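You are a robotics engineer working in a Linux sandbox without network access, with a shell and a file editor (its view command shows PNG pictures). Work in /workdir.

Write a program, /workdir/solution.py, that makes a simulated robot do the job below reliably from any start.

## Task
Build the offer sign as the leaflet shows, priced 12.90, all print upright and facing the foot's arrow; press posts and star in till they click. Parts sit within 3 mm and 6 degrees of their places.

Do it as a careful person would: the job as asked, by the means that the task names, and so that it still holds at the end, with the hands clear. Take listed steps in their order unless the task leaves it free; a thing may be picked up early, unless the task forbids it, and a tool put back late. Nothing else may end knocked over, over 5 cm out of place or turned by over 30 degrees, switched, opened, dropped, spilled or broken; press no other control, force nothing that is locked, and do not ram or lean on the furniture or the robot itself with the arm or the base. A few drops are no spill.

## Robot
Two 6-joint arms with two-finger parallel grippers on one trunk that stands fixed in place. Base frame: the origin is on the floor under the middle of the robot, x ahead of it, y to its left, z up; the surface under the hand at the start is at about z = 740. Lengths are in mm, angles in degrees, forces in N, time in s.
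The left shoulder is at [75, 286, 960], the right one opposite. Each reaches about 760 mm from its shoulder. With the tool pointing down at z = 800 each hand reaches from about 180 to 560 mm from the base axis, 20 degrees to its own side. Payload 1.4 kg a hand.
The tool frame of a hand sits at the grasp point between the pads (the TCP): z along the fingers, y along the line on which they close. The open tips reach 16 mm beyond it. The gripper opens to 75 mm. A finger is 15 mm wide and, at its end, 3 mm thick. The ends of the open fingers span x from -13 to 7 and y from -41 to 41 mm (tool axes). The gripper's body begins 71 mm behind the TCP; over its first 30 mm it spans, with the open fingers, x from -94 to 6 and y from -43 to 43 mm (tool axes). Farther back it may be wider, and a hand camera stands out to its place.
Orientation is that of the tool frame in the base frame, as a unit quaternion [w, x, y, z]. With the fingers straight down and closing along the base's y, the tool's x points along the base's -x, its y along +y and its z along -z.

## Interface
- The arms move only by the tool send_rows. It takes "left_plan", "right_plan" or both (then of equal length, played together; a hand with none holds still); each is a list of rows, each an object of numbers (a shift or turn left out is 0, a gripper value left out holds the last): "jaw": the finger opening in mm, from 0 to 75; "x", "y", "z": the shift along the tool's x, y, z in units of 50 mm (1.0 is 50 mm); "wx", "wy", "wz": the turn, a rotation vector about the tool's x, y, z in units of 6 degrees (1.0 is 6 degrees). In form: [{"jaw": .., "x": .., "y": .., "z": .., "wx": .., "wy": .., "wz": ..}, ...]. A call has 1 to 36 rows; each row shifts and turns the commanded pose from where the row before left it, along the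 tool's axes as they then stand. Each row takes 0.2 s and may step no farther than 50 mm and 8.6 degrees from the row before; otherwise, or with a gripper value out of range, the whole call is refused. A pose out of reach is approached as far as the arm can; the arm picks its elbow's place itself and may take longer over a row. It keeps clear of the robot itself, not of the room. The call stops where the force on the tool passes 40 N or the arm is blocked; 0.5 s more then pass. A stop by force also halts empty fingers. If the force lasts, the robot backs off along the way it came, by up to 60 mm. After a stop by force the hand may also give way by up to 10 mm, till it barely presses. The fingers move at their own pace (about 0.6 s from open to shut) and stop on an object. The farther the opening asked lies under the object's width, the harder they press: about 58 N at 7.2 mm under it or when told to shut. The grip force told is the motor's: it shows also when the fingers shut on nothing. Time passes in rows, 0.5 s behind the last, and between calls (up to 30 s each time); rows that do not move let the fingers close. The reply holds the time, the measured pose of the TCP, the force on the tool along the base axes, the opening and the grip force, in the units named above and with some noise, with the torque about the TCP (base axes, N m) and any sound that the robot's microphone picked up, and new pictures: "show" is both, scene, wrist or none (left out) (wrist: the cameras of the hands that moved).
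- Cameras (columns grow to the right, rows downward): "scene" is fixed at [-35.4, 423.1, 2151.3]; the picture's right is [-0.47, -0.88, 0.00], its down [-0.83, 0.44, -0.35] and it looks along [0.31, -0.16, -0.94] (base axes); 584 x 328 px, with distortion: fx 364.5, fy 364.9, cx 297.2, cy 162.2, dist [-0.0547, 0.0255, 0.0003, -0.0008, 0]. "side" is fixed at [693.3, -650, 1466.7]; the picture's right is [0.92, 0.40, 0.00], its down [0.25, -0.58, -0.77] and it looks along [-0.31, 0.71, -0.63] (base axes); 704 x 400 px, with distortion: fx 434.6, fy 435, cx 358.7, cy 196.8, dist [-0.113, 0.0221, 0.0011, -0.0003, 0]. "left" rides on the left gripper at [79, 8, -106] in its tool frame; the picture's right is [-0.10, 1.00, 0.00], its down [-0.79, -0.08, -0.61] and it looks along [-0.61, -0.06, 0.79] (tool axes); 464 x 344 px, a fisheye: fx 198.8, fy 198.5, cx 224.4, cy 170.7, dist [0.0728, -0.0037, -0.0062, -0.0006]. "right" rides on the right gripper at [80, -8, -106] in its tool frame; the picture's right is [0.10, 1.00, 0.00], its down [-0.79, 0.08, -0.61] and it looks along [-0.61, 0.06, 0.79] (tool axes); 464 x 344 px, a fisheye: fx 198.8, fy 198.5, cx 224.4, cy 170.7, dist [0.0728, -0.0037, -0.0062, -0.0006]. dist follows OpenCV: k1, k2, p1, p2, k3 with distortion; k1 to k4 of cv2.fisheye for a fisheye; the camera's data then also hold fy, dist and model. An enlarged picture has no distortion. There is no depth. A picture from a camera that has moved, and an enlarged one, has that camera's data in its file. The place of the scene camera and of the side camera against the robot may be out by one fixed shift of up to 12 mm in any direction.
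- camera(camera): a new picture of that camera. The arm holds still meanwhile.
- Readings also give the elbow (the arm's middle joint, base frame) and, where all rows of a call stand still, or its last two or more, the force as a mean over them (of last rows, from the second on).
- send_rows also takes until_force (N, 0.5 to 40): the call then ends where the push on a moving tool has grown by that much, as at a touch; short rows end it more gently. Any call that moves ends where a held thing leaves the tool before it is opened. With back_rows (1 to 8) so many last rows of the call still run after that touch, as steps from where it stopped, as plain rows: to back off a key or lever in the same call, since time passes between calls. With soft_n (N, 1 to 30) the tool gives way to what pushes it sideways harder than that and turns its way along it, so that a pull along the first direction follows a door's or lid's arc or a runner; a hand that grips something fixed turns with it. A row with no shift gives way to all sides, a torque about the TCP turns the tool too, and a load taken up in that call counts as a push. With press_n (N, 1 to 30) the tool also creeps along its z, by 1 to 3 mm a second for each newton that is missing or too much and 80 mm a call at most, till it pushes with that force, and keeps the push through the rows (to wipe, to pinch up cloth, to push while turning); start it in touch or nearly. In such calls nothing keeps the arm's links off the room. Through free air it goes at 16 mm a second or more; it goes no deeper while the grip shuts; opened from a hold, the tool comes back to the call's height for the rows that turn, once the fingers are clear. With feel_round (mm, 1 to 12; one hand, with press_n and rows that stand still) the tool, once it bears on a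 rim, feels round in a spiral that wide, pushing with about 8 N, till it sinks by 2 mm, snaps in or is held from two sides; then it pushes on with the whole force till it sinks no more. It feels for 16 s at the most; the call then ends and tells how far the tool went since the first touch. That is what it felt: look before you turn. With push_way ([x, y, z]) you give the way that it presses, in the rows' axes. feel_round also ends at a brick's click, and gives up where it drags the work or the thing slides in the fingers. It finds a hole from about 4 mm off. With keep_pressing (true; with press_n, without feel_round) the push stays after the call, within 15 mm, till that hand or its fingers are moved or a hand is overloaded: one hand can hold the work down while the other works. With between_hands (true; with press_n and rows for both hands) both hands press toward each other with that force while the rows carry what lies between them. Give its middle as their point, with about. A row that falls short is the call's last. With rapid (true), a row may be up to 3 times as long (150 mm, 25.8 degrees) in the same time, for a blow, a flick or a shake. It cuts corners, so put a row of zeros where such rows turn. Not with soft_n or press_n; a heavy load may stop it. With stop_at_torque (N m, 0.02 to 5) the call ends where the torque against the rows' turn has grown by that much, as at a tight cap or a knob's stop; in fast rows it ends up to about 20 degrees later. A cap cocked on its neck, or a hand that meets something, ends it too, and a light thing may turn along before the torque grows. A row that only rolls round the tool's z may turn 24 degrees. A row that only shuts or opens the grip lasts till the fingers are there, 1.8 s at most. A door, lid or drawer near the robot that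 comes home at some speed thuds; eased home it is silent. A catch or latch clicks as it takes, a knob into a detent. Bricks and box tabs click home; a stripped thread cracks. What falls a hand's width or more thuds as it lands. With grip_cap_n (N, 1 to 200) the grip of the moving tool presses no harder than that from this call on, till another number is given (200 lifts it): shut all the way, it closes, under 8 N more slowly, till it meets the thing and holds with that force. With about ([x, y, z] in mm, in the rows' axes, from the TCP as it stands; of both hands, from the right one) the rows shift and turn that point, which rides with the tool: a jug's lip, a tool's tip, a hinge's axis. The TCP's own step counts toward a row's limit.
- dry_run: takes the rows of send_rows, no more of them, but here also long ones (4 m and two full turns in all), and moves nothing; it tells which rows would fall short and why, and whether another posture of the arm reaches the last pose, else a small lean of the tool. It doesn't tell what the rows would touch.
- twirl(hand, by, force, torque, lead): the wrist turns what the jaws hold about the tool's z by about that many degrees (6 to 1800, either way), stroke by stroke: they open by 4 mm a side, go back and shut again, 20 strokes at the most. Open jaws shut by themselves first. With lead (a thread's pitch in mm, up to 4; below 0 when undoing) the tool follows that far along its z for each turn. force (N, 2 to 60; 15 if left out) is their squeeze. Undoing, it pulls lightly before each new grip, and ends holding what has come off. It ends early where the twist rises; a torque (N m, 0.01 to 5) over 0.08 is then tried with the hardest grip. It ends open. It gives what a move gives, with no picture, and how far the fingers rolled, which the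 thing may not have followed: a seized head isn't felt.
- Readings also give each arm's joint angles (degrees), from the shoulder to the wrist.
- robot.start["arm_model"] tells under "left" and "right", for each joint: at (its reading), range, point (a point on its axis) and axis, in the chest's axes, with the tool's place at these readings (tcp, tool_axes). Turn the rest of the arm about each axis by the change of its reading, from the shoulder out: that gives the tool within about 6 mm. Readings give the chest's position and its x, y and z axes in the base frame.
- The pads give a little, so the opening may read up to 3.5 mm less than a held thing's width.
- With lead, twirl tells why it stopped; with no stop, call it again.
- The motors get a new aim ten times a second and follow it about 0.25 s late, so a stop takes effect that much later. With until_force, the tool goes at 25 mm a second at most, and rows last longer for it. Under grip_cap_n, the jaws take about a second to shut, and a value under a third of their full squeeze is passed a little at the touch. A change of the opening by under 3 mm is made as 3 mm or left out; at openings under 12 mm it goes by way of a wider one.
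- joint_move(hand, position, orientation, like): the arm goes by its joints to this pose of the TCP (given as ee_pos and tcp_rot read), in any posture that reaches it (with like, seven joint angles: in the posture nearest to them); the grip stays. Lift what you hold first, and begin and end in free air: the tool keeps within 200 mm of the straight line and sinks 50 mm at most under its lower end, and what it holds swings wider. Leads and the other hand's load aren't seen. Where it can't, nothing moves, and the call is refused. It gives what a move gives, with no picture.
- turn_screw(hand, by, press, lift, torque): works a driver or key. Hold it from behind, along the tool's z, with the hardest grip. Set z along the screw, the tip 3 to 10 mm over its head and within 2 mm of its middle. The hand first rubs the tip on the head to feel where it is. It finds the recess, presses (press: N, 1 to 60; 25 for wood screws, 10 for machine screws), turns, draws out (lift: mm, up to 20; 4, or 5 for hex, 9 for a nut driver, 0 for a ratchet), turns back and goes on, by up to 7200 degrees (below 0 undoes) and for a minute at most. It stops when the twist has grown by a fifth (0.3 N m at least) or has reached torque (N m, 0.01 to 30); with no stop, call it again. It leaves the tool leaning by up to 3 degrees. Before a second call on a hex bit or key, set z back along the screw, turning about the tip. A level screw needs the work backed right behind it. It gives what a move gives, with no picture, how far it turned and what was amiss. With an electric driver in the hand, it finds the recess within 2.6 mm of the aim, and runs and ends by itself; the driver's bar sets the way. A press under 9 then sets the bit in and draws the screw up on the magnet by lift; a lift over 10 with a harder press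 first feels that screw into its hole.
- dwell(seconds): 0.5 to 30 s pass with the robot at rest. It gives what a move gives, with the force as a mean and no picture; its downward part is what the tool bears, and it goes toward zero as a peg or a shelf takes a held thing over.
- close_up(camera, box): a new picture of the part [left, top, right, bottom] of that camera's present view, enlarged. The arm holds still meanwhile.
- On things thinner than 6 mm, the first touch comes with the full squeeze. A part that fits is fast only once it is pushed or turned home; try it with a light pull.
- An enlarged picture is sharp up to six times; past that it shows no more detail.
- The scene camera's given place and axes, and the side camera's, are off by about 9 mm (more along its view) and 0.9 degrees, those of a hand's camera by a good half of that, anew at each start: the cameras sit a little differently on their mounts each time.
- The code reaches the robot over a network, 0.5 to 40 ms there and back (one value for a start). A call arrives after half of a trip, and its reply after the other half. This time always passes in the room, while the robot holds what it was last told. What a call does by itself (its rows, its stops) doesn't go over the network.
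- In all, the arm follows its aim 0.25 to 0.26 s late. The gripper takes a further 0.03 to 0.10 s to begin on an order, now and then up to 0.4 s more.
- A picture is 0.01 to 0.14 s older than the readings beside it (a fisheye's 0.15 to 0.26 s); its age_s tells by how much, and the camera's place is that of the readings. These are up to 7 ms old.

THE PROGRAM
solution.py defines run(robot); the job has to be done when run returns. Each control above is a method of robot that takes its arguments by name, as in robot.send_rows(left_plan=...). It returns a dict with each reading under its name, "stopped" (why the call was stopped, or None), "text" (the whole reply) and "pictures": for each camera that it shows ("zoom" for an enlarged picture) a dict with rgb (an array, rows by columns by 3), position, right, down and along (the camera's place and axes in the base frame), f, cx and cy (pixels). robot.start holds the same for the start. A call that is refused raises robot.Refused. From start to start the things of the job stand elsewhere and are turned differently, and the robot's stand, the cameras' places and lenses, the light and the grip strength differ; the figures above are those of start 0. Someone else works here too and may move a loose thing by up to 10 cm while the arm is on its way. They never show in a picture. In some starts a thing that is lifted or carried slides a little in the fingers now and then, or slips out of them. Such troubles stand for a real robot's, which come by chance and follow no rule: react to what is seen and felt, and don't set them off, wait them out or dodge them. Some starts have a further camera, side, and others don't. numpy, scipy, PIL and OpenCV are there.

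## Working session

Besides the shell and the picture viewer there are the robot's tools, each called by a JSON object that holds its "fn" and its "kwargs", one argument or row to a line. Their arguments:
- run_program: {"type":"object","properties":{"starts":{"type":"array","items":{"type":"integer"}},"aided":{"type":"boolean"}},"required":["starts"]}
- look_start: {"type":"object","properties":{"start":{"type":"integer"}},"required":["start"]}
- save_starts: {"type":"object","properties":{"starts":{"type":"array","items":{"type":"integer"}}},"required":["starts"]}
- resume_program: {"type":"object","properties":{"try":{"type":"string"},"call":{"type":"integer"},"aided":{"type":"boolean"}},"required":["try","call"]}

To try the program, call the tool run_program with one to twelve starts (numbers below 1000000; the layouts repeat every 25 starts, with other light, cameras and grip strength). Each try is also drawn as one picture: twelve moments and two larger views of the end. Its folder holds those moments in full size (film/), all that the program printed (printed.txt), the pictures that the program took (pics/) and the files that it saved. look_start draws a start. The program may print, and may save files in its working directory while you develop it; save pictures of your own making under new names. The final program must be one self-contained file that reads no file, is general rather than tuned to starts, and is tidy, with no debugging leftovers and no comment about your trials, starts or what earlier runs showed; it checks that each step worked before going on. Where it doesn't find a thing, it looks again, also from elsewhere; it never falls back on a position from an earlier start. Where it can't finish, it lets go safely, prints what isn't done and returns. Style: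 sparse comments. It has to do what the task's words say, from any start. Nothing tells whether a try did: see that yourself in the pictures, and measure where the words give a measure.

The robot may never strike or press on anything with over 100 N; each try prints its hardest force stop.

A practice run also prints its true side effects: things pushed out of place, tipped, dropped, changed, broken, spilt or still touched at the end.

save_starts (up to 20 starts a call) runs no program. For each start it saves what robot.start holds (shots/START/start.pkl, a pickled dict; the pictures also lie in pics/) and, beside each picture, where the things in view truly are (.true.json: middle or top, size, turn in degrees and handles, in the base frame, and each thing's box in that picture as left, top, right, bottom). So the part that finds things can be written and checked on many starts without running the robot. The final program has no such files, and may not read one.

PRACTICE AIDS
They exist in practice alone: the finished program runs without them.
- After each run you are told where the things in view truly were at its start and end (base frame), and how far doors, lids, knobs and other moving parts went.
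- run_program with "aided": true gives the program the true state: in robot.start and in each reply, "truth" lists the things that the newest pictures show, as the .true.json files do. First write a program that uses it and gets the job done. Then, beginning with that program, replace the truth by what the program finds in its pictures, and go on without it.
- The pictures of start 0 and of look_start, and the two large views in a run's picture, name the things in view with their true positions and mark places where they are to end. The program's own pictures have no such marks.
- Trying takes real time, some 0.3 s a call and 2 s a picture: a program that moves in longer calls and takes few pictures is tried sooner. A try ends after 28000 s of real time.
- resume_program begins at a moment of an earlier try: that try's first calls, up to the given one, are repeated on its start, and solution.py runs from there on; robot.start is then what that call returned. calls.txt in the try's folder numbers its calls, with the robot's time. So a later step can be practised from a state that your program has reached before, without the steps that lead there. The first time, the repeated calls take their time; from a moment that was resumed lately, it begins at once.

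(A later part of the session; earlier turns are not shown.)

```bash
cd /workdir && cat src/j_rescue.py
```

```text
class Job(Builder):
    def which_way(self, step, views):
        """The turn of a part's frame that fits these views best, and whether that is sure."""
        part, before, trials = step.part, step.part.local, []
        scene = self.things + self.hands()
        for T in step.kind.turns:
            part.local, belief = before @ T, Belief()
            belief.loosen(part, (2.5, 2.5, 4, 2, 2, 2), pivot=middle_of(part.shape))
            fit = Fit(belief, [(view, [part]) for view in views], scene, 600)
            match = max(step.mark.match(view, part.pose, scene) for view in views) if step.mark else 0
            trials.append((fit.evidence(part) + 100 * max(match - 0.6, 0), match, T))
        log('  which way', np.array([t[0] for t in trials]), np.array([100 * t[1] for t in trials]))
        (score, match, T), *others = sorted(trials, key=lambda trial: -trial[0])
        part.local = before
        return T, all(match > max(other[1] + 0.15, 0.55) if step.mark else score > other[0] + 4 for other in others)

    def check_print(self, step):
        """Looks from either side which way round a part stands; if that stays open, it is settled in the hand."""
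        part, points = step.part, outline(step.part)
        for way in ((0, -1, 1.2), (0, 1, 1.2), (0.4, -1, 0.8)):
            arm = self.visit(points, part.pose[:3, :3] @ way)
            if arm:
                self.look([arm], points, self.family(part.chain()[-1]), tag='print')
                T, sure = self.which_way(step, [self.picture(arm, points)])
                if sure:
                    part.local = part.local @ T
                    return
        self.fallen.add(part)

    def places(self, step):
        """Where a part may stand inside other things: each with its parent and its pose there."""
        places = [self.homes[step.part]] if step.part in self.homes else []
        if step.way and step.way.corner is not None:
            host, seat = self.host(step)
            places += [(host, seat @ shift(z=z)) for z in np.arange(0, step.depth, 5)]
        return places

    def close_in(self, hull, part):
        """Adds near views of where the part seems to lie to the hull, and returns them."""
        views, points = [], outline(part)
        for arm, way in itertools.product(sorted(self.arms, key=lambda arm: norm(arm.base[:3, 3] - points.mean(0))),
                                          ((0, 0, 1), (-0.5, 0.9, 1), (-0.5, -0.9, 1))):
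            if len(views) < 3 and self.face(arm, points, [way]):
                self.register(self.panorama(arm), 500)
                views.append(self.picture(arm, np.r_[points + 20, points - 20]).freeze())
                hull.add(views[-1], self.without(part) + self.hands())
        for arm in self.arms:
            self.park(arm)
        return views

    def hunt(self, step):
        """Finds a part that has fallen."""
        part, hull = step.part, Hull(step.part.shape, self.things, self.table)
        for view in itertools.chain(self.overview(), *map(self.tour, self.arms)):
            hull.add(view.freeze(), self.things + self.hands())
        found = sorted(map(hull.rest, hull.seeds()), key=lambda f: -f[0])
        places = [(hull.rate((parent.pose @ local)[None])[0], parent, local) for parent, local in self.places(step)]
        score, parent, local = max(places, key=lambda place: place[0], default=(-1, None, None))
        log('hunt', part.name, ['%.2f' % f[0] for f in found], 'place %.2f' % score); keep(self, hull, 'far')
        self.things = self.things + [part]
        if score > max(found[0][0] - 0.1, 0.25):
            part.parent, part.local = parent, local
            self.belief.loosen(part, 2 * SEATED, keep=0)
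            step.entered = parent not in self.blocks
            return self.fallen.discard(part)
        step.entered = False
        for part.local in [local for score, local in found[:3] if score > -0.1]:
            views = self.close_in(hull, part)
            score, part.local = hull.rest(apply(part.local, middle_of(part.shape))[:2])
            keep(self, hull, 'near')
            if not views:
                continue
            part.local = part.local @ self.which_way(step, views)[0]
            self.belief.loosen(part, (2.5, 2.5, 2.5, 2, 2, 2), 0, middle_of(part.shape))
            fit = self.fit([(view, [part]) for view in views]); trace(fit, 'found')
            support = fit.support(part)
            log('found', '%.2f %.2f' % (score, support), apply(part.pose, middle_of(part.shape)), 'up', 10 * part.pose[2, :3], 'true', [t['centre'] for n, T in truths().items() for t in T if part.name.split()[-1] in n and norm(apply(part.pose, middle_of(part.shape)) - t['centre']) < 60])
            if score > -0.1 and support + max(score, 0) / 3 > 0.38:
                if np.all(np.abs(delta(laid(part.shape, part.local), part.local)) < 2.5):
                    part.local = laid(part.shape, part.local)
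                return self.belief.loosen(part, (2, 2, 2, 1, 1, 1), 0, middle_of(part.shape))
        self.lose(part)
        raise Trouble(f'the {part.name} has fallen and is not to be found')

    def touch(self, arm, touch, part, force):
        """Presses the shut fingertips down on a part."""
        self.park(self.other(arm))
        self.travel(arm, arm.posture(shift(z=40) @ part.pose @ touch), jaw=0)
        self.look([arm], outline(part), [part], doubt=lambda: self.belief.loosen(part, 6 * SEATED), tag='touch')
        self.glide(arm, shift(z=10) @ part.pose @ touch, 8, rest=2)
        self.settle(arm, shift(z=10) @ part.pose @ touch, 2, PAD, 3)
        self.glide(arm, part.pose @ touch, 5, free=False)
        arm.bear(arm.strain(-force * EZ, arm.hand.pose[:3, 3]), 3, 2)
        log('touch', delta(part.pose @ touch, arm.hand.pose))

    def lift_off(self, arm):
        arm.relax()
        self.glide(arm, shift(z=40) @ arm.hand.pose, 8, free=False)

    def push_home(self, step):
        """Frees a part that has jammed in the grooves; tells the cameras that see it then."""
        step.pressed += 1
        push = best_push(self, step.part)
        if push:
            self.touch(*push, step.part, 3 + 3 * step.pressed)
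            self.lift_off(push[0])
        arm = self.visit(outline(step.part), *apply(turn(z=yaw_of(self.foot.pose)), [(0, 1, 0.6), (0, -1, 0.6)]))
        return [arm] if arm else []

    def rake(self, part, holds):
        """Draws a fallen part along under the shut fingertips."""
        try:
            arm, touch, move = best_raking(self, part, holds)
            self.touch(arm, touch, part, 5)
        finally:
            self.lose(part)
        path = many(lambda t: shift(*t * move) @ arm.hand.pose, np.linspace(0, 1, int(norm(move) / 6) + 1)[1:])
        q = arm.posture(path)
        arm.play(q, arm.strain(3 * move / norm(move) - 5 * EZ, path[:, :3, 3], q=q), 2)
        log('raked', delta(path[-1], arm.hand.pose))
        self.lift_off(arm)

    def identify(self, step):
        """Shows a part to the other hand's camera, side by side, till it is sure which way round it is held."""
        part, arm, shown = step.part, step.way.arm, []
        watcher, face = self.other(arm), step.mark.corner if step.mark else np.eye(4)
        toward = np.array([-0.4, -arm.mirror[0], 0.6])
        sides = [-(part.local @ T @ face)[:3, 1] for T in step.kind.turns]
        for side in sides if len(sides) > 1 else ():
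            if any(side @ other > 0.7 for other in shown):
                continue
            shown.append(side)
            self.park(watcher)
            q = self.stations(arm)
            H = arm.links(q)[-1]
            merit = H[:, :3, :3] @ side @ toward - np.abs(H[:, 1, 3]) / 1000 - np.abs(q - arm.q).sum(1) / 2000
            self.travel(arm, *q[np.argsort(-merit)[:4]])
            if self.face(watcher, outline(part), [arm.hand.pose[:3, :3] @ side]):
                self.check_grip(step, self.arms, outline(part), tag='show')
                T, sure = self.which_way(step, [self.picture(eye, outline(part)) for eye in self.arms])
                part.local, step.way = part.local @ T, step.way._replace(grip=inv(T) @ step.way.grip)
                self.shake(step, IN_HAND, keep=0)
                if sure:
                    break
        else:
            if len(sides) > 1:
                raise Trouble(f'it is not clear which way round the {part.name} is')
        self.fallen.discard(part)

    def regrip(self, step):
        """Gets a part, however it lies or is held, into a grip that it can be put in with."""
        part, relay = step.part, Relay(self, step)
        if part.parent not in self.hands():
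            way = relay.lift(self.arms)
            for _ in range(3):
                if part.parent is None and (way is None or way.merit < -25 or step.misses > 2):
                    self.rake(part, relay.holds)
                    self.hunt(step)
                    way, step.misses = relay.lift(self.arms), 0
            if way is None:
                raise Trouble(f'no hand can take up the {part.name}')
            log('== lift', way.arm.side, way.index, 'm%.0f' % way.merit, 'tilt %.0f' % (180 - tilt_of(part.pose @ way.take)))
            self.pick(step, way)
        if part in self.fallen:
            self.identify(step)
        for _ in range(4):
            arm, (index, off) = step.way.arm, relay.nearest(inv(part.local))
            step.way = step.way._replace(index=index, grip=relay.holds[index])
            log('  holds', arm.side, index, 'off %.1f' % off, 'direct %.0f' % relay.direct[arm][index], 'value %.0f' % relay.values[arm][index])
            if off < 12 and not self.precarious(step) and relay.direct[arm][index] >= relay.values[arm][index] - 5 > -np.inf:
                return
            meeting = relay.meeting(arm)
            if meeting is None:
                return
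            log('== pass', meeting[1].arm.side, meeting[1].index, 'm%.0f' % meeting[1].merit)
            self.park(self.other(arm))
            self.travel(arm, meeting[0])
            self.check_grip(step, [arm], outline(part), tag='offer')
            self.pick(step, meeting[1])

    def put_in(self, step):
        """Takes a part to its seat; tells the cameras that see it there, or none if it has not got so far."""
        if step.part in self.fallen or step.part.parent in self.hands() and self.precarious(step):
            self.regrip(step)
        way = self.choose(step)
        for remedy in (self.place_foot, lambda: self.regrip(step))[::-1 if step.part.parent in self.hands() else 1]:
            if way is None or way.merit < 0:
                remedy()
                way = self.choose(step)
        if step is not self.undone()[0]:
            return []
        if way is None:
            raise Trouble(f'no hand can bring the {step.part.name} to its seat')
        if way.arm.held is step.part:
            step.way = way
        else:
            self.pick(step, way)
        eyes = self.watch(step)[0] if step.entered else self.insert(step)
        if eyes:
            self.lower(step)
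            self.let_go(step)
        step.values[step.indices == way.index] -= 4  # should it come to another try
        return eyes

    def do(self, step):
        for _ in range(4):
            eyes = self.push_home(step) if step.entered and step.kind.jams and step.pressed < 3 else self.put_in(step)
            step.done = bool(eyes) and self.seated(step, eyes)
            if step is not next(iter(self.undone()), None):
                return
        raise Trouble(f'the {step.part.name} does not go home')

    def retreat(self, arm):
        """Takes a hand, with the part that it may hold, out of whatever it is at."""
        arm.relax()
        step = next((step for step in self.steps if step.part is arm.held), None)
        if arm.held is self.foot:
            self.leave(arm)
        elif step and arm.opening < 2:
            self.lose(arm.held)
            arm.held, arm.weight = None, 0.0
        elif step and step.way.corner is not None and self.depth(step) > min(0.6 * step.depth, 30) and norm(self.tip(step)[:2]) < 6:
            self.let_go(step)
        elif not arm.held and self.clearance(arm, arm.q)[0] < 10:
            arm.hold(3, jaw=min(arm.opening + 12, 75))
        for _ in range(8):
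            if self.clearance(arm, arm.q, load=arm.load(), alone=bool(arm.held))[0] < 15:
                G = arm.hand.pose
                inward = (arm.base - G)[:3, 3] * [1, 1, 0]
                ways = [EZ, 0.7 * (EZ + inward / norm(inward)), -G[:3, 2]][:3 - bool(arm.held)]
                ways = np.array([[shift(*d * way) @ G for d in (12, 25)] for way in ways])
                free = [self.clearance(arm, q, load=arm.load()).sum() + 5 * min(room(q[1]), 0) for q in arm.posture(ways)]
                self.glide(arm, ways[np.argmax(free), 1], 8, free=False)

    def recover(self):
        """Frees the hands of all but the part whose turn it is, and looks where everything is."""
        for arm in sorted(self.arms, key=lambda arm: bool(arm.held)):
            self.retreat(arm)
        for arm in self.arms:
            if arm.held and arm.held is not self.undone()[0].part:
                self.put_down(arm)
        self.take_stock()

    def persist(self, action, *arguments):
        for attempt in range(TRIES):
            try:
                if attempt:
                    self.recover()
                for step in self.undone():
                    if step.part not in self.things:
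                        self.hunt(step)
                return action(*arguments)
            except (Trouble, ValueError, self.robot.Refused) as trouble:
                log('TROUBLE', trouble, '' if isinstance(trouble, Trouble) else traceback.format_exc())
                if attempt == TRIES - 1:
                    raise

    def put_down(self, arm):
        """Sets what a hand holds on a free piece of the table, as low as it can lie."""
        part, count = arm.held, 4000
        sides = np.array([laid(part.shape, pose(R=R)) for R in SIDES])[self.rng.integers(24, size=count)]
        places = flats(self.rng.uniform((250, -400, 0), (650, 450, 360), (count, 3))) @ shift(z=-TABLE) @ sides
        q = arm.posture(np.stack([shift(z=z) @ places @ inv(part.local) for z in (2, 30)], axis=1))
        fit = (room(q).min(1) > 3) & (inset(self.table, places[:, :3, 3]) > 120)
        places, q = places[fit], q[fit]
        merit = gaps(*arm.balls(q[:, 0], load=arm.load()), self.without(part), 30, 0) - 0.1 * spread(places, middle_of(part.shape)[None])[:, 0, 2]
        best = np.argmax(merit + 5 * np.minimum(self.clearance(arm, q[:, 0], alone=True), 3))
        self.park(self.other(arm))
        self.travel(arm, q[best, 1])
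        self.glide(arm, shift(z=-2) @ places[best] @ inv(part.local), 6, free=False, rest=3)
        self.release(arm, part, SPARE, True)
        self.fallen.add(part)

    def build(self):
        self.persist(self.survey)
        self.list_steps(self.persist(self.read_tiles))
        for step in self.steps:
            if step.mark and step.kind is not TILE_KIND:
                self.persist(self.check_print, step)
        self.persist(self.take_stock)
        self.persist(self.place_foot)
        for _ in range(2 * len(self.steps)):
            if not self.undone():
                return
            self.persist(self.do, self.undone()[0])
        raise Trouble('parts keep coming loose')

    def withdraw(self):
        """Leaves both hands empty and clear of the work."""
        for action, arm in itertools.product((self.retreat, self.put_down, self.park), self.arms):
            try:
                if arm.held or action != self.put_down:
                    action(arm)
            except (Trouble, self.robot.Refused) as trouble:
                print('While leaving off:', trouble)
```

```bash
cd /workdir && ls runs/050_start104 | head -80; grep -n -E "hunt|found|TROUBLE|DROP|drop" runs/050_start104/log.txt | head -40; cat t18.py; cat lg.sh; cat ex/e8.py
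```

```text
calls.txt
ck_0108_step0.b64
ck_0165_step1.b64
ck_0240_step2.b64
ck_0272_step3.b64
ck_0307_step4.b64
ck_0360_step5.b64
ck_0409_step6.b64
ck_0464_step7.b64
ck_0518_step8.b64
ck_0552_step9.b64
ck_0610_hull01.b64
ck_0626_hull02.b64
ck_0664_hull03.b64
ck_0680_hull04.b64
ck_0696_hull05.b64
ck_0712_hull06.b64
ck_0750_hull07.b64
ck_0766_hull08.b64
ck_0782_hull09.b64
ck_0798_hull10.b64
ck_0836_hull11.b64
ck_0852_hull12.b64
ck_0868_hull13.b64
ck_0884_hull14.b64
ck_0922_hull15.b64
ck_0938_hull16.b64
ck_0954_hull17.b64
ck_0970_hull18.b64
ck_1008_hull19.b64
ck_1024_hull20.b64
ck_1040_hull21.b64
film
film.png
h_01_far.jpg
h_02_near.jpg
h_03_far.jpg
h_04_near.jpg
h_05_near.jpg
h_06_near.jpg
h_07_far.jpg
h_08_near.jpg
h_09_near.jpg
h_10_near.jpg
h_11_far.jpg
h_12_near.jpg
h_13_near.jpg
h_14_near.jpg
h_15_far.jpg
h_16_near.jpg
h_17_near.jpg
h_18_near.jpg
h_19_far.jpg
h_20_near.jpg
h_21_near.jpg
log.txt
o_001_search_scene.jpg
o_002_search_scene.jpg
o_003_search_scene.jpg
o_004_mount_left.jpg
o_005_tour_left.jpg
o_006_tour_left.jpg
o_007_tour_left.jpg
o_008_tour_left.jpg
o_009_mount_right.jpg
o_010_tour_right.jpg
o_011_tour_right.jpg
o_012_tour_right.jpg
o_013_tour_right.jpg
o_014_tiles_right.jpg
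o_015_print_left.jpg
o_016_print_left.jpg
o_017_print_left.jpg
o_018_print_right.jpg
o_019_stock_scene.jpg
o_020_stock_scene.jpg
o_021_stock_scene.jpg
o_022_near_left.jpg
o_023_close_left.jpg
o_024_held_left.jpg
277:[567 1036s] DROP top rail [404.3  94.9 963.9]
279:[570 1040s] TROUBLE dropped on purpose 
289:[610 1114s] hunt top rail ['-0.02', '-0.02', '-0.03', '-0.51'] place -0.71
294:[626 1150s]   fit#150 found d7.3 top  39/35
295:[626 1150s] found -0.04 0.39 [359.9  51.5 751.8] up [  0.    0.2 -10. ] true [[401.0, 84.0, 761.0]]
296:[626 1150s] TROUBLE no hand can get at the top rail 
306:[664 1219s] hunt top rail ['-0.02', '-0.02', '-0.02', '-0.31'] place -0.71
311:[680 1256s]   fit#167 found d4.1 top  29/28
312:[680 1256s] found -0.03 0.29 [363.5  45.  758.1] up [ 0.5 10.   0.2] true [[401.0, 84.0, 761.0]]
317:[696 1295s]   fit#173 found d5.7 top  32/26
318:[696 1295s] found -0.03 0.32 [369.6  44.4 748.4] up [  0.1   0.4 -10. ] true [[401.0, 84.0, 761.0]]
323:[712 1331s]   fit#179 found d6.2 top  33/33
324:[712 1331s] found -0.03 0.33 [358.1  52.8 747.8] up [  0.3   0.3 -10. ] true [[401.0, 84.0, 761.0]]
325:[712 1331s] TROUBLE the top rail has fallen and is not to be found 
335:[750 1400s] hunt top rail ['-0.02', '-0.02', '-0.02', '-0.31'] place -0.71
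340:[766 1436s]   fit#196 found d5.3 top  30/30
341:[766 1436s] found -0.03 0.30 [367.2  46.2 749.6] up [ -0.1   0.4 -10. ] true [[401.0, 84.0, 761.0]]
346:[782 1478s]   fit#202 found d5.7 top  37/33
347:[782 1478s] found -0.03 0.37 [363.3  50.7 749.1] up [  0.1  -0.4 -10. ] true [[401.0, 84.0, 761.0]]
352:[798 1514s]   fit#208 found d5.4 top  26/26
353:[798 1514s] found -0.03 0.26 [358.7  51.8 752.4] up [  0.4 -10.    0.3] true [[401.0, 84.0, 761.0]]
354:[798 1514s] TROUBLE the top rail has fallen and is not to be found 
364:[836 1582s] hunt top rail ['-0.02', '-0.02', '-0.02', '-0.33'] place -0.72
369:[852 1627s]   fit#225 found d6.4 top  31/31
370:[852 1627s] found -0.03 0.31 [362.   51.4 747.5] up [ -0.1  -0.4 -10. ] true [[401.0, 84.0, 761.0]]
375:[868 1663s]   fit#231 found d6.8 top  32/32
376:[868 1663s] found -0.04 0.32 [360.8  49.6 748.2] up [ 0.1 10.  -0.6] true [[401.0, 84.0, 761.0]]
381:[884 1701s]   fit#237 found d4.6 top  25/25
382:[884 1701s] found -0.03 0.25 [364.6  49.4 756.9] up [  0.2  -0.1 -10. ] true [[401.0, 84.0, 761.0]]
383:[884 1701s] TROUBLE the top rail has fallen and is not to be found 
393:[922 1769s] hunt top rail ['-0.02', '-0.02', '-0.02', '-0.29'] place -0.72
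398:[938 1806s]   fit#254 found d6.7 top  30/30
399:[938 1806s] found -0.03 0.30 [364.4  49.4 747.1] up [ -0.2  -0.3 -10. ] true [[401.0, 84.0, 761.0]]
404:[954 1841s]   fit#260 found d6.1 top  35/35
405:[954 1841s] found -0.03 0.35 [359.8  52.9 747.5] up [  0.3   0.3 -10. ] true [[401.0, 84.0, 761.0]]
410:[970 1877s]   fit#266 found d4.2 top  33/25
411:[970 1877s] found -0.05 0.33 [334.6  74.1 758.6] up [ -0.1  -0.6 -10. ] true []
412:[970 1877s] TROUBLE the top rail has fallen and is not to be found 
422:[1008 1945s] hunt top rail ['-0.02', '-0.02', '-0.30', '-0.59'] place -0.72
427:[1024 1981s]   fit#283 found d6.3 top  38/38
from t17 import *
for path in sys.argv[1:]:
    j,e,V=hull(path); t0=time.time(); H=Hull(e['shape'],j.things,j.table)
    for v in V: H.add(v,j.things)
    F=sorted(map(H.rest,H.seeds()),key=lambda f:-f[0])
    print(path,'%.0fs'%(time.time()-t0),[('%.2f'%s,apply(M,middle_of(e['shape'])).round().tolist()) for s,M in F[:4]])
#!/bin/bash
# lg.sh RUN [pattern]
grep -E "${2:-==|hover [0-9]|guide|seated \[|click|TROUBLE|!}" runs/$1/log.txt | sed 's/^\[\([0-9]*\) [0-9]*s\]/\1/; s/  */ /g; s/\[ /[/g; s/\] hand \[.*/]/; s/\. \]/]/g' | cut -c1-${W:-140}
FEET={0:(600,-85),1:(463,50),2:(467,113),3:(529,158),4:(549,43),5:(340,16),6:(546,-121),7:(535,142),8:(487,-2),9:(540,65),10:(545,202),11:(421,118),12:(723,-119)}
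DROPS={0:[2,10],1:[0,9],2:[3,5],3:[1,8],4:[10,9],5:[4,7],6:[0,8],7:[1,2],8:[3,9],9:[6,10],10:[2,9],12:[1,5]}
RDROPS,RSTEPS=[],11
_insert,_do,_list,_build=Job.insert,Job.do,Job.list_steps,Job.build
def insert(self,step):
    k=self.steps.index(step)
    if k in DBG.get('drops',[]):
        DBG['drops'].remove(k); arm,(x,height)=step.way.arm,step.lane[0]
        arm.resync(); path=self.route(arm,np.clip(arm.posture(self.over(step,height,x=x)),LOW-2,HIGH+2),margin=10)
        Q=np.vstack([arm.q,path]); Q=np.concatenate([np.linspace(a,b,2+int(np.abs(b-a).max())) for a,b in zip(Q,Q[1:])])
        rng=np.random.default_rng(int(DBG['t'])); n=int(len(Q)*rng.uniform(0.2,0.9))
        arm.follow(Q[1:n+2],rest=2); say('DROP',step.part.name,arm.hand.pose[:3,3])
        arm.hold(3,jaw=arm.opening+8); arm.hold(4); arm.hold(3,jaw=0)
        raise Trouble('dropped on purpose')
    return _insert(self,step)
def do(self,step):
    k=self.steps.index(step)
    if DBG.get('last')!=k: DBG['last']=k; checkpoint(self,'step%d'%k,dict(figs=self.figures))
    return _do(self,step)
def list_steps(self,figures):
    self.figures=figures; _list(self,figures)
    s=min(FEET,key=lambda s:norm(self.foot.pose[:2,3]-FEET[s])); DBG['drops']=list(DROPS.get(s,[])) if 'CKS' not in globals() else []
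def build(self):
    try: _build(self)
    except Trouble: raise
    except Exception: say(traceback.format_exc()[-500:]); raise
Job.insert,Job.do,Job.list_steps,Job.build=insert,do,list_steps,build
_run=run
def run(robot):
    if 'CKS' not in globals(): return _run(robot)
    j,e=resumed(robot); DBG['drops']=list(RDROPS); DBG['t']=e['t']; j.figures=e['figs']
    try:
        for _ in range(RSTEPS):
            if j.undone(): j.persist(j.do,j.undone()[0])
        say('DONE')
    except (Trouble,robot.Refused) as e: say('GAVE UP',e)
    except Exception: say(traceback.format_exc()[-400:])
    j.withdraw()
```

```bash
cd /workdir && cat src/c_fit.py
```

```text
# ---------------------------------------------------------------- fitting shapes to pictures

COLOURS = [None, 'dark', 'yellow', 'red', 'orange', 'white', 'wood']


def ramp(v, lo, hi):
    return np.clip((v - lo) / (hi - lo), 0, 1)


def colour_masks(rgb):
    """How much each pixel looks like each colour, judged against the teal of the table."""
    smooth = cv2.GaussianBlur(rgb.astype(np.float32), (0, 0), 0.8)
    red, green, blue = np.log(smooth + 10).transpose(2, 0, 1)
    a, b, v = red - green, blue - green, smooth.max(2)
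    teal = (a < -0.11) & (a > -0.5) & (np.abs(b) < 0.15) & (v > 55)
    if teal.mean() > 0.04:
        a, b, v = a - np.median(a[teal]) - 0.22, b - np.median(b[teal]) + 0.02, v / np.median(v[teal])
    else:
        v = v / 140
    strong = ramp(-b, 0.45, 0.65)
    return {'table': ramp(-a, 0.11, 0.16) * ramp(b, -0.2, -0.12) * ramp(v, 0.35, 0.5),
            'dark': ramp(-v, -0.85, -0.68) * ramp(b, -0.25, -0.15) * np.maximum(ramp(a, -0.18, -0.12), ramp(-v, -0.5, -0.35)),
            'yellow': strong * ramp(-a, -0.42, -0.3),
            'orange': np.maximum(strong * ramp(a, 0.28, 0.38) * (1 - ramp(a, 0.65, 0.8) * ramp(b, -0.9, -0.7)),
                                 ramp(a, 0.45, 0.55) * ramp(-b, 0.25, 0.35) * ramp(-v, -0.7, -0.55)),
            'red': ramp(a, 0.35, 0.55) * ramp(b, -0.8, -0.6),
            'wood': ramp(a, 0.06, 0.12) * ramp(-a, -0.42, -0.32) * ramp(-b, 0.12, 0.19) * ramp(b, -0.7, -0.55),
            'white': ramp(a, -0.13, -0.06) * ramp(-a, -0.18, -0.11) * ramp(b, -0.25, -0.17) * ramp(v, 0.6, 0.8)}


class View:
    """An enlarged (pinhole) picture and the frame of the camera that took it."""

    def __init__(self, picture, camera):
        self.rgb, self.camera = np.ascontiguousarray(picture['rgb']), camera
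        self.f, self.centre = picture['f'], np.array([picture['cx'], picture['cy']]) - 0.5
        self.size = np.array(self.rgb.shape[1::-1])
        smooth = cv2.GaussianBlur(self.rgb.astype(np.float32), (0, 0), 0.8)
        self.tone = 60 * np.log(smooth + 25)
        self.masks = {}

    def project(self, P):
        d = apply(inv(self.camera.pose), P)
        return d[..., :2] / np.maximum(d[..., 2:], 1e-3) * self.f + self.centre, d[..., 2]

    def rays(self, uv):
        d = np.c_[(uv - self.centre) / self.f, np.ones(len(uv))] @ self.camera.pose[:3, :3].T
        return d / np.linalg.norm(d, axis=1)[:, None]

    def inside(self, uv, margin=2):
        return np.all((uv > margin) & (uv < self.size - 1 - margin), axis=-1)

    def freeze(self):
        """Keeps the camera's pose, as the arm is going to move on."""
        self.camera = Frame(self.camera.name, self.camera.pose)
        return self

    def mask(self, colour):
        if not self.masks:
            self.masks = colour_masks(self.rgb)
        return self.masks[colour]


def sample(image, uv):
    uv = uv.astype(np.float32)
    return cv2.remap(image, uv[..., 0], uv[..., 1], cv2.INTER_LINEAR, borderMode=cv2.BORDER_REPLICATE)


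def cast(origin, rays, frames):
    """For each ray: how far it goes, and the frame's number and the colour of the solid that it meets."""
    depth, owner, colour = np.full(len(rays), np.inf), np.full(len(rays), -1), np.zeros(len(rays), int)
    for i, frame in enumerate(frames):
        M = inv(frame.pose)
        o, d = apply(M, origin), rays @ M[:3, :3].T
        for planes, corners, name in zip(frame.shape.planes, frame.shape.corners, frame.shape.colours):
            middle = corners.mean(0)
            off = middle - o
            radius2 = ((corners - middle) ** 2).sum(1).max()
            near = np.flatnonzero(off @ off - np.maximum(d @ off, 0) ** 2 < radius2)
            if not len(near):
                continue
            slope = planes[:, :3] @ d[near].T
            t = -(planes[:, :3] @ o + planes[:, 3])[:, None] / np.where(np.abs(slope) < 1e-9, 1e-9, slope)
            enter, leave = np.where(slope < 0, t, -np.inf).max(0), np.where(slope >= 0, t, np.inf).min(0)
            hit = (enter < leave - 0.05) & (enter > 0) & (enter < depth[near])
            depth[near[hit]], owner[near[hit]], colour[near[hit]] = enter[hit], i, COLOURS.index(name)
    return depth, owner, colour


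class Edges:
    """Points on the visible edges of some frames in one view, with the picture's profile across each."""

    def __init__(self, view, targets, scene, free, gap):
        self.view = view
        eye = view.camera.pose[:3, 3]
        P, D, who, axis, edge = [], [], [], [], []
        for i, frame in enumerate(targets):
            ends = apply(frame.pose, frame.shape.edges)
            uv, z = view.project(ends)
            length = np.linalg.norm(ends[:, 1] - ends[:, 0], axis=1)
            pixels = np.where(z.min(1) > 20, np.linalg.norm(uv[:, 1] - uv[:, 0], axis=1), length * view.f / 80)
            count = np.where(pixels > 4, np.clip(np.maximum(pixels / gap, np.minimum(pixels / 5, 4)), 1, 300), 0).astype(int)
            k = np.repeat(np.arange(len(ends)), count)
            t = (np.arange(len(k)) - np.repeat(np.cumsum(count) - count, count) + 0.5) / count[k]
            margin = np.minimum(0.3, 2.5 / np.maximum(pixels[k], 1))
            along = ends[k, 1] - ends[k, 0]
            P.append(ends[k, 0] + (margin + t * (1 - 2 * margin))[:, None] * along)
            D.append(along / length[k, None])
            who.append(np.full(len(k), i))
            axis.append(np.abs(along @ frame.pose[:3, :3]).argmax(1))
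            edge.append(k)
        P, D, who, axis, edge = map(np.concatenate, (P, D, who, axis, edge))
        uv, z = view.project(P)
        keep = (z > 20) & view.inside(uv, 4)
        P, D, who, axis, edge, uv = (a[keep] for a in (P, D, who, axis, edge, uv))
        tangent = view.project(P + 0.1 * D)[0] - uv
        tangent /= np.linalg.norm(tangent, axis=1)[:, None] + 1e-12
        normal = tangent[:, ::-1] * [1, -1]
        rays = view.rays(np.r_[uv, uv - 2 * normal, uv + 2 * normal])
        depth, owner, colour = [a.reshape(3, -1) for a in cast(eye, rays, scene)]
        distance = np.linalg.norm(P - eye, axis=1)
        own = owner == np.array([scene.index(f) for f in targets])[who]
        keep = (depth[0] > distance - 0.7) & np.all(own[1:] | (depth[1:] > distance - 6), axis=0)
        self.P, self.who, self.uv, self.normal, self.tangent = P[keep], who[keep], uv[keep], normal[keep], tangent[keep]
        self.sides = np.where(own[1:], colour[1:], 0)[:, keep]
        self.outside, self.axis, self.edge = ~own[1:, keep], axis[keep], edge[keep]
        self.blur = np.clip(0.35 * view.f / distance[keep], 1, 2.2)  # close up, rounded edges show
        self.J = self.jacobian(targets, free)

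    def jacobian(self, targets, free):
        C = self.view.camera.pose
        d = apply(inv(C), self.P)
        g = np.c_[self.normal, -(self.normal * d[:, :2]).sum(1) / d[:, 2]] * self.view.f / d[:, 2:] @ C[:3, :3].T
        J = np.zeros((len(g), 6 * len(free)))
        for k, frame in enumerate(free):
            sign = np.array([frame in t.chain() for t in targets], float)[self.who] - (frame in self.view.camera.chain())
            M = frame.pose
            J[:, 6 * k:6 * k + 6] = sign[:, None] * np.c_[g @ M[:3, :3], cross(self.P - M[:3, 3], g) @ M[:3, :3] * DEG]
        return J

    def profile(self, reach):
        """How much each pixel across each point looks like that edge (0 to 1), and the raw contrast there."""
        offsets = np.arange(-reach - 3, reach + 4)
        uv = self.uv[:, None] + offsets[None, :, None] * self.normal[:, None]
        rows = [sample(self.view.tone, uv + t * self.tangent[:, None]) for t in (-2.5, 0, 2.5)]
        mean = sum(rows) / 3
        across = np.linalg.norm(mean[:, 4:-2] - mean[:, 2:-4], axis=2) / 2
        askew = np.linalg.norm(rows[2] - rows[0], axis=2)[:, 3:-3] / 5
        peak = (across >= maximum_filter1d(across, 3, axis=1)) & self.view.inside(uv[:, 3:-3], 1)
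        contrast = np.maximum(across - 1.5 * askew, 0)
        score = peak * contrast ** 2 / (contrast ** 2 + 2.5)
        for index in np.unique(self.sides[self.sides > 0]):
            match = sample(self.view.mask(COLOURS[index]), uv)
            for side, (here, there) in enumerate([(match[:, 1:-5], match[:, 5:-1]), (match[:, 5:-1], match[:, 1:-5])]):
                rows = self.sides[side] == index
                score[rows] *= 0.25 + 0.75 * here[rows]
                rows &= self.outside[1 - side]
                score[rows] *= 1 - 0.4 * there[rows]
        return score, across


class Belief:
    """The joint uncertainty of all frames: a shift and a turn for each, in its own axes."""

    def __init__(self):
        self.frames, self.cov = [], np.zeros((0, 0))

    def slots(self, frames):
        return np.concatenate([6 * self.frames.index(f) + np.arange(6) for f in frames])

    def loosen(self, frame, sigmas, keep=1.0, pivot=(0, 0, 0)):
        if frame not in self.frames:
            self.frames.append(frame)
            self.cov = np.pad(self.cov, (0, 6))
        k = self.slots([frame])
        self.cov[k] *= keep
        self.cov[:, k] *= keep
        modes = np.diag(np.array(sigmas, float))
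        modes[:3, 3:] = cross(np.array(pivot, float), modes[3:, 3:] * DEG).T
        self.cov[np.ix_(k, k)] += modes @ modes.T


class Fit:
    """Moves the frames, within their uncertainty, until the targets' edges lie on the pictures' edges."""

    def __init__(self, belief, jobs, scene, tries=300):
        self.belief, self.jobs, self.scene = belief, jobs, scene
        involved = [f for view, targets in jobs for t in [view.camera, *targets] for f in t.chain()]
        self.free = [f for f in belief.frames if f in involved]
        k = belief.slots(self.free)
        variance, axes = np.linalg.eigh(belief.cov[np.ix_(k, k)])
        sigma, axes = np.sqrt(variance[variance > 1e-6]), axes[:, variance > 1e-6]
        self.root, self.gain = axes * sigma, belief.cov[:, k] @ axes / sigma
        self.means, self.state = [f.local for f in belief.frames], np.zeros(len(sigma))
        if tries:
            self.search(tries)
        for width in (2.5, 1.5, 1.0):
            self.refine(width)

    def collect(self, gap):
        self.sets = [Edges(view, targets, self.scene, self.free, gap) for view, targets in self.jobs]
        self.targets = [targets[i] for e, (_, targets) in zip(self.sets, self.jobs) for i in e.who]
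        self.axis = np.concatenate([e.axis for e in self.sets])
        self.edge = np.concatenate([e.edge * len(self.sets) + k for k, e in enumerate(self.sets)])
        return np.concatenate([e.J for e in self.sets]) @ self.root

    def profiles(self, reach):
        return [np.concatenate(a) for a in zip(*[e.profile(reach) for e in self.sets if len(e.P)])]

    def move(self, state):
        self.state = state
        for frame, mean, d in zip(self.belief.frames, self.means, (self.gain @ state).reshape(-1, 6)):
            frame.local = mean @ nudge(d)

    def undo(self):
        self.move(0 * self.state)

    def accept(self):
        self.belief.cov = self.belief.cov - self.gain @ (np.eye(len(self.state)) - self.cov) @ self.gain.T

    def search(self, tries):
        J = self.collect(13)
        if len(J) < 6:
            return
        effect, axes = np.linalg.eigh(J.T @ J)
        axes = axes[:, effect >= min(1.0, effect[-1])]
        J = (J @ axes).astype(np.float32)
        reach = int(np.clip(3 * np.percentile(np.linalg.norm(J, axis=1), 85) + 4, 8, 90))
        score = self.profiles(reach)[0]
        x = np.arange(-reach, reach + 1, dtype=np.float32)
        H = np.random.default_rng(0).normal(size=(tries, J.shape[1])) * np.linspace(0, 1.7, tries)[:, None] ** 0.5

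        def cells():
            return np.arange(len(J)) * len(x) + np.clip(np.rint(H.astype(np.float32) @ J.T), -reach, reach).astype(int) + reach

        for width, share in ((reach / 6, 1), (reach / 10, 1), (3, 0.3), (2, 0.3), (1.3, 1)):
            width = max(width, 1.3)
            kernel = np.exp(-0.5 * ((x[:, None] - x) / width) ** 2)
            mass = (score @ kernel).astype(np.float32)
            pull = (((score * x) @ kernel - mass * x) / (mass + 0.3)).astype(np.float32).ravel()
            gain = np.linalg.inv(J.T @ J * (0.125 / width ** 2) + np.eye(J.shape[1]))
            for _ in range(5):
                H = H + (pull[cells()] @ J * (0.25 / width ** 2) - H) @ gain
            merit = np.minimum(mass, 1).ravel()[cells()].sum(1) - 0.7 * (H * H).sum(1)
            H = H[np.argsort(-merit)[:max(1, int(len(H) * share))]]
        self.move(axes @ H[0])

    def refine(self, width, reach=8):
        J = self.collect(8)
        self.cov, self.weights = np.eye(len(self.state)), np.zeros(len(J))
        if not len(J):
            return
        score, across = self.profiles(reach)
        left, right = np.roll(across, 1, axis=1), np.roll(across, -1, axis=1)
        x = np.arange(-reach, reach + 1) + np.clip((right - left) / (2 * (2 * across - left - right) + 1e-9), -0.5, 0.5)
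        rows, d, blur = np.arange(len(J)), np.zeros(J.shape[1]), np.concatenate([e.blur for e in self.sets])
        for _ in range(6):
            miss = x - (J @ d)[:, None]
            likely = score * np.exp(-0.5 * (miss / (width * blur[:, None])) ** 2)
            best = likely.argmax(1)
            self.weights = likely[rows, best]
            weighted = J.T * self.weights * 0.5 / blur ** 2
            self.cov = np.linalg.inv(weighted @ J + np.eye(len(d)))
            d = d + self.cov @ (weighted @ miss[rows, best] - self.state - d)
        self.move(self.state + d)

    def share(self, frames):
        return np.array([t in frames for t in self.targets], bool)

    def support(self, *frames):
        """The share of these frames' edge points that the pictures bear out; next to none if few are in view."""
        w = self.weights[self.share(frames)]
        return float(w.sum() / (len(w) + 4))

    def weakest(self, *frames):
        """The same for the edges along each axis, the least; a thing slid along one axis still fits that one."""
        groups = [self.weights[self.share(frames) & (self.axis == k)] for k in range(3)]
        return min([self.support(*frames)] + [(w.sum() + 4) / (len(w) + 4) for w in groups])

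    def evidence(self, frame):
        """How well the pictures bear out just this place: a long edge speaks for it no more than a short one."""
        gain, edge = self.weights[self.share([frame])] - 0.3, self.edge[self.share([frame])]
        return float(np.minimum(gain, 0).sum() + np.minimum(np.bincount(edge, np.maximum(gain, 0)), 3).sum())
```

```bash
cd /workdir && python3 mont.py v/m.png 2 1 runs/050_start104/h_02_near.jpg runs/050_start104/h_04_near.jpg; python3 -c "
from PIL import Image
print(Image.open('v/m.png').size, Image.open('runs/050_start104/h_02_near.jpg').size)"; cat t17.py; cat src/dbg.py; ls runs/050_start104 | grep -i found
```

```text
(2784, 232) (1392, 232)
from ck import *
def hull(path):
    j,e,c=load('runs/'+path+'.b64'); V=[]
    for jpg,f,centre,M in e['views']:
        rgb=cv2.imdecode(np.frombuffer(jpg,np.uint8),1); V.append(View(dict(rgb=rgb,f=f,cx=centre[0]+.5,cy=centre[1]+.5),Frame('c',M)))
    return j,e,V
if __name__=='__main__':
  for path,name in [('039_start2/ck_*hull05','star'),('039_start2/ck_*hull01','name slat'),('039_start2/ck_*hull03','tile'),('039_start1/ck_*hull03','tile'),('039_start1/ck_*hull05','rail')]:
    j,e,V=hull(path); col=e['shape'].colours[0]
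    T=[t for t in e['truth'] if name in t['name'] and t['centre'][2]<756 and 'block' not in t['name']]; print(path,col,T and T[0]['centre'])
    if not T: T=[dict(centre=[511,259,743])]
    for v in V:
        P=np.array(T[0]['centre'],float)+np.array([(x,y,0) for x in range(-60,61,2) for y in range(-60,61,2)]); uv,z=v.project(P); ok=v.inside(uv)&(z>20)
        if ok.mean()<.5: continue
        s=cv2.GaussianBlur(v.rgb.astype(np.float32),(0,0),.8); L=np.log(s+10); a,b,val=L[...,0]-L[...,1],L[...,2]-L[...,1],s.max(2)
        teal=(a<-.11)&(a>-.5)&(abs(b)<.15)&(val>55); a,b,val=a-np.median(a[teal])-.22,b-np.median(b[teal])+.02,val/np.median(val[teal])
        u=np.rint(uv[ok]).astype(int); A,B,Vv,m=[x[u[:,1],u[:,0]] for x in (a,b,val,v.mask(col))]
        k=np.argsort({'orange':-A,'yellow':B,'white':-Vv,'dark':Vv}[col])[:300]
        print('   f%.0f a %.2f b %.2f v %.2f mask %.2f'%(v.f,np.median(A[k]),np.median(B[k]),np.median(Vv[k]),m[k].mean()),s[u[k,1],u[k,0]].mean(0).round())
# ---- development only
import pickle, time, io, base64, zlib, traceback
np.set_printoptions(precision=1,suppress=True,linewidth=200)
def overlay(view,targets,scene,scale=1.5,gap=5):
    e=Edges(view,targets,scene,[],gap)
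    im=cv2.resize(view.rgb[:,:,::-1],None,fx=scale,fy=scale,interpolation=cv2.INTER_CUBIC)
    for u in e.uv: cv2.circle(im,tuple(np.rint(((u+.5)*scale-.5)*8).astype(int).tolist()),6,(255,0,255),-1,cv2.LINE_AA,3)
    return im
DBG=dict(n=0,calls=0,t=0,reply=None,truth=None,log=open('log.txt','w'))
def log(*a):
    print(f"[{DBG['calls']} {DBG['t']:.0f}s]",*a,file=DBG['log'],flush=True)
def tilt_of(M): return np.arccos(np.clip(M[2,2],-1,1))/DEG
def say(*a): log(*a); print(f"[{DBG['calls']} {DBG['t']:.0f}s]",*a)
def trace(F,tag=''):
    n=DBG['n']+1
    for v,t in F.jobs:
        DBG['n']+=1; cv2.imwrite(f"o_{DBG['n']:03d}_{tag}_{v.camera.name}.jpg",overlay(v,t,F.scene),[1,88])
    seen=[t for t in dict.fromkeys(F.targets) if F.targets.count(t)>=10]
    log(f'  fit#{n}',tag,'d%.1f'%norm(F.state),' '.join('%s %.0f/%.0f'%(t.name[:4]+t.name[4:].partition(' ')[2][:1],100*F.support(t),100*F.weakest(t)) for t in seen))
_call=Cell.call
def call(self,name,**a):
    r=_call(self,name,**a); DBG['calls']+=1; DBG['t']=r.get('time_s',DBG['t']); DBG['reply']=r
    if r.get('truth'): DBG['truth']=r['truth']
    extra=[l[:250] for l in r['text'].splitlines() if l.strip() and 'allow a turn' not in l and not l.startswith(('time_s','left_','right_','chest','picture','zoom','head pan','stops so far','stopped in'))] if name!='close_up' else []
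    if r['stopped'] or extra: log('   !',name,r['stopped'],extra)
    return r
Cell.call=call
def truths():
    T={}
    for t in DBG['truth'] or []: T.setdefault(t['name'],[]).append(t)
    return T
def _globals():
    return {k:v for k,v in globals().items() if isinstance(v,(type,Shape,Kind,Frame,Print)) and (not isinstance(v,type) or v.__module__==Frame.__module__)}
def checkpoint(job,tag,extra=None):
    ids={id(v):k for k,v in _globals().items()}; ids[id(job.robot)]='robot'; ids[id(FINGERS[0])]='F0'; ids[id(FINGERS[1])]='F1'; ids.update({id(s):'L%d'%k for k,s in enumerate(LIMBS)})
    class P(pickle.Pickler):
        def persistent_id(s,o):
            if isinstance(o,np.ndarray) and o.dtype==np.uint8 and o.ndim==3: return 'rgb %d %d'%o.shape[:2]
            return ids.get(id(o))
    b=io.BytesIO(); steps=job.steps; job.steps=[]
    P(b).dump((job,dict(extra or {},t=DBG['t'],st=[{k:getattr(s,k) for k in ('part','way','entered','pressed','misses','done','allowed')} for s in steps]),DBG['calls']))
    job.steps=steps
    open(f"ck_{DBG['calls']:04d}_{tag}.b64",'w').write(base64.b64encode(zlib.compress(b.getvalue())).decode())
def restore(robot,text):
    G=_globals(); G.update(robot=robot,F0=FINGERS[0],F1=FINGERS[1],L0=LIMBS[0],L1=LIMBS[1],L2=LIMBS[2])
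    class U(pickle.Unpickler):
        def persistent_load(s,k): return np.zeros([int(v) for v in k.split()[1:]]+[3],np.uint8) if k.startswith('rgb ') else G[k]
    job,extra,DBG['calls']=U(io.BytesIO(zlib.decompress(base64.b64decode(text)))).load()
    return job,extra

def snap(j,tag):
    eyes,points=DBG['eyes']; e=eyes[-1]
    v=j.picture(e,points); DBG['n']+=1; cv2.imwrite(f"o_{DBG['n']:03d}_{tag}_{e.side}.jpg",overlay(v,j.things,j.things+j.hands()),[1,88])

def rectify(j,eyes,part):
    v=j.picture(eyes[-1],outline(part)); P=np.concatenate(part.shape.corners); lo,hi=P.min(0)-6,P.max(0)+6; k=7 if hi[0]<60 else 5
    sg=np.sign(apply(inv(part.pose),v.camera.pose[:3,3])[1])
    x,z=np.meshgrid(np.arange(lo[0],hi[0],1/k),np.arange(hi[2],lo[2],-1/k)); y=sg*(2.5 if hi[0]<60 else 9)
    im=sample(v.rgb,v.project(apply(part.pose,np.dstack([x,0*x+y,z])))[0])[:,:,::-1].copy()
    for e in part.shape.edges:
        if abs(e[:,1]-y).max()<.1: cv2.line(im,*[(int((p[0]-lo[0])*k),int((hi[2]-p[2])*k)) for p in e],(255,0,255),1)
    cv2.imwrite('rect_%s.png'%part.name.split()[-1],im)

_glide=Cell.glide
def glide(self,arm,G,*a,**k):
    _glide(self,arm,G,*a,**k); d=apply(arm.hand.pose,PAD)-apply(G,PAD)
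    if norm(d)>7: log('   glide miss',arm.side,d,'want',arm.posture(G),'q',arm.q,'lead',arm.lead(),'bias',arm.bias)
Cell.glide=glide
_seated=Job.seated
def seated(self,step,eyes):
    r=_seated(self,step,eyes)
    if DBG.get('rect') and step.part.name in DBG['rect']: rectify(self,eyes,step.part)
    return r
Job.seated=seated

def keep(j,hull,tag):
    DBG['k']=DBG.get('k',0)+1; ims=[]
    for v,m in hull.sights[-(3 if tag=='near' else 11):]:
        im=cv2.resize(v.rgb,(232,232))[:,:,::-1].astype(float); im[...,2]+=120*np.maximum(cv2.resize(m[...,0],(232,232)),0); im[...,0]+=90*(cv2.resize(m[...,0],(232,232))==0); ims.append(im.clip(0,255).astype(np.uint8))
    ims+=[0*ims[0]]*(-len(ims)%6); cv2.imwrite(f"h_{DBG['k']:02d}_{tag}.jpg",np.vstack([np.hstack(ims[k:k+6]) for k in range(0,len(ims),6)]))
    checkpoint(j,'hull%02d'%DBG['k'],dict(figs=j.figures,shape=hull.shape,views=[(cv2.imencode('.jpg',v.rgb,[1,95])[1].tobytes(),v.f,v.centre,v.camera.pose) for v,m in hull.sights],truth=DBG['truth']))

o_150_found_left.jpg
o_151_found_left.jpg
o_152_found_left.jpg
o_167_found_left.jpg
o_168_found_left.jpg
o_169_found_left.jpg
o_173_found_left.jpg
o_174_found_left.jpg
o_175_found_left.jpg
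o_179_found_left.jpg
o_180_found_left.jpg
o_181_found_left.jpg
o_196_found_left.jpg
o_197_found_left.jpg
o_198_found_left.jpg
o_202_found_left.jpg
o_203_found_left.jpg
o_204_found_left.jpg
o_208_found_left.jpg
o_209_found_left.jpg
o_210_found_left.jpg
o_225_found_left.jpg
o_226_found_left.jpg
o_227_found_left.jpg
o_231_found_left.jpg
o_232_found_left.jpg
o_233_found_left.jpg
o_237_found_left.jpg
o_238_found_left.jpg
o_239_found_left.jpg
o_254_found_left.jpg
o_255_found_left.jpg
o_256_found_left.jpg
o_260_found_left.jpg
o_261_found_left.jpg
o_262_found_left.jpg
o_266_found_left.jpg
o_267_found_left.jpg
o_268_found_left.jpg
o_283_found_left.jpg
o_284_found_left.jpg
o_285_found_left.jpg
o_289_found_left.jpg
o_290_found_left.jpg
o_291_found_left.jpg
```

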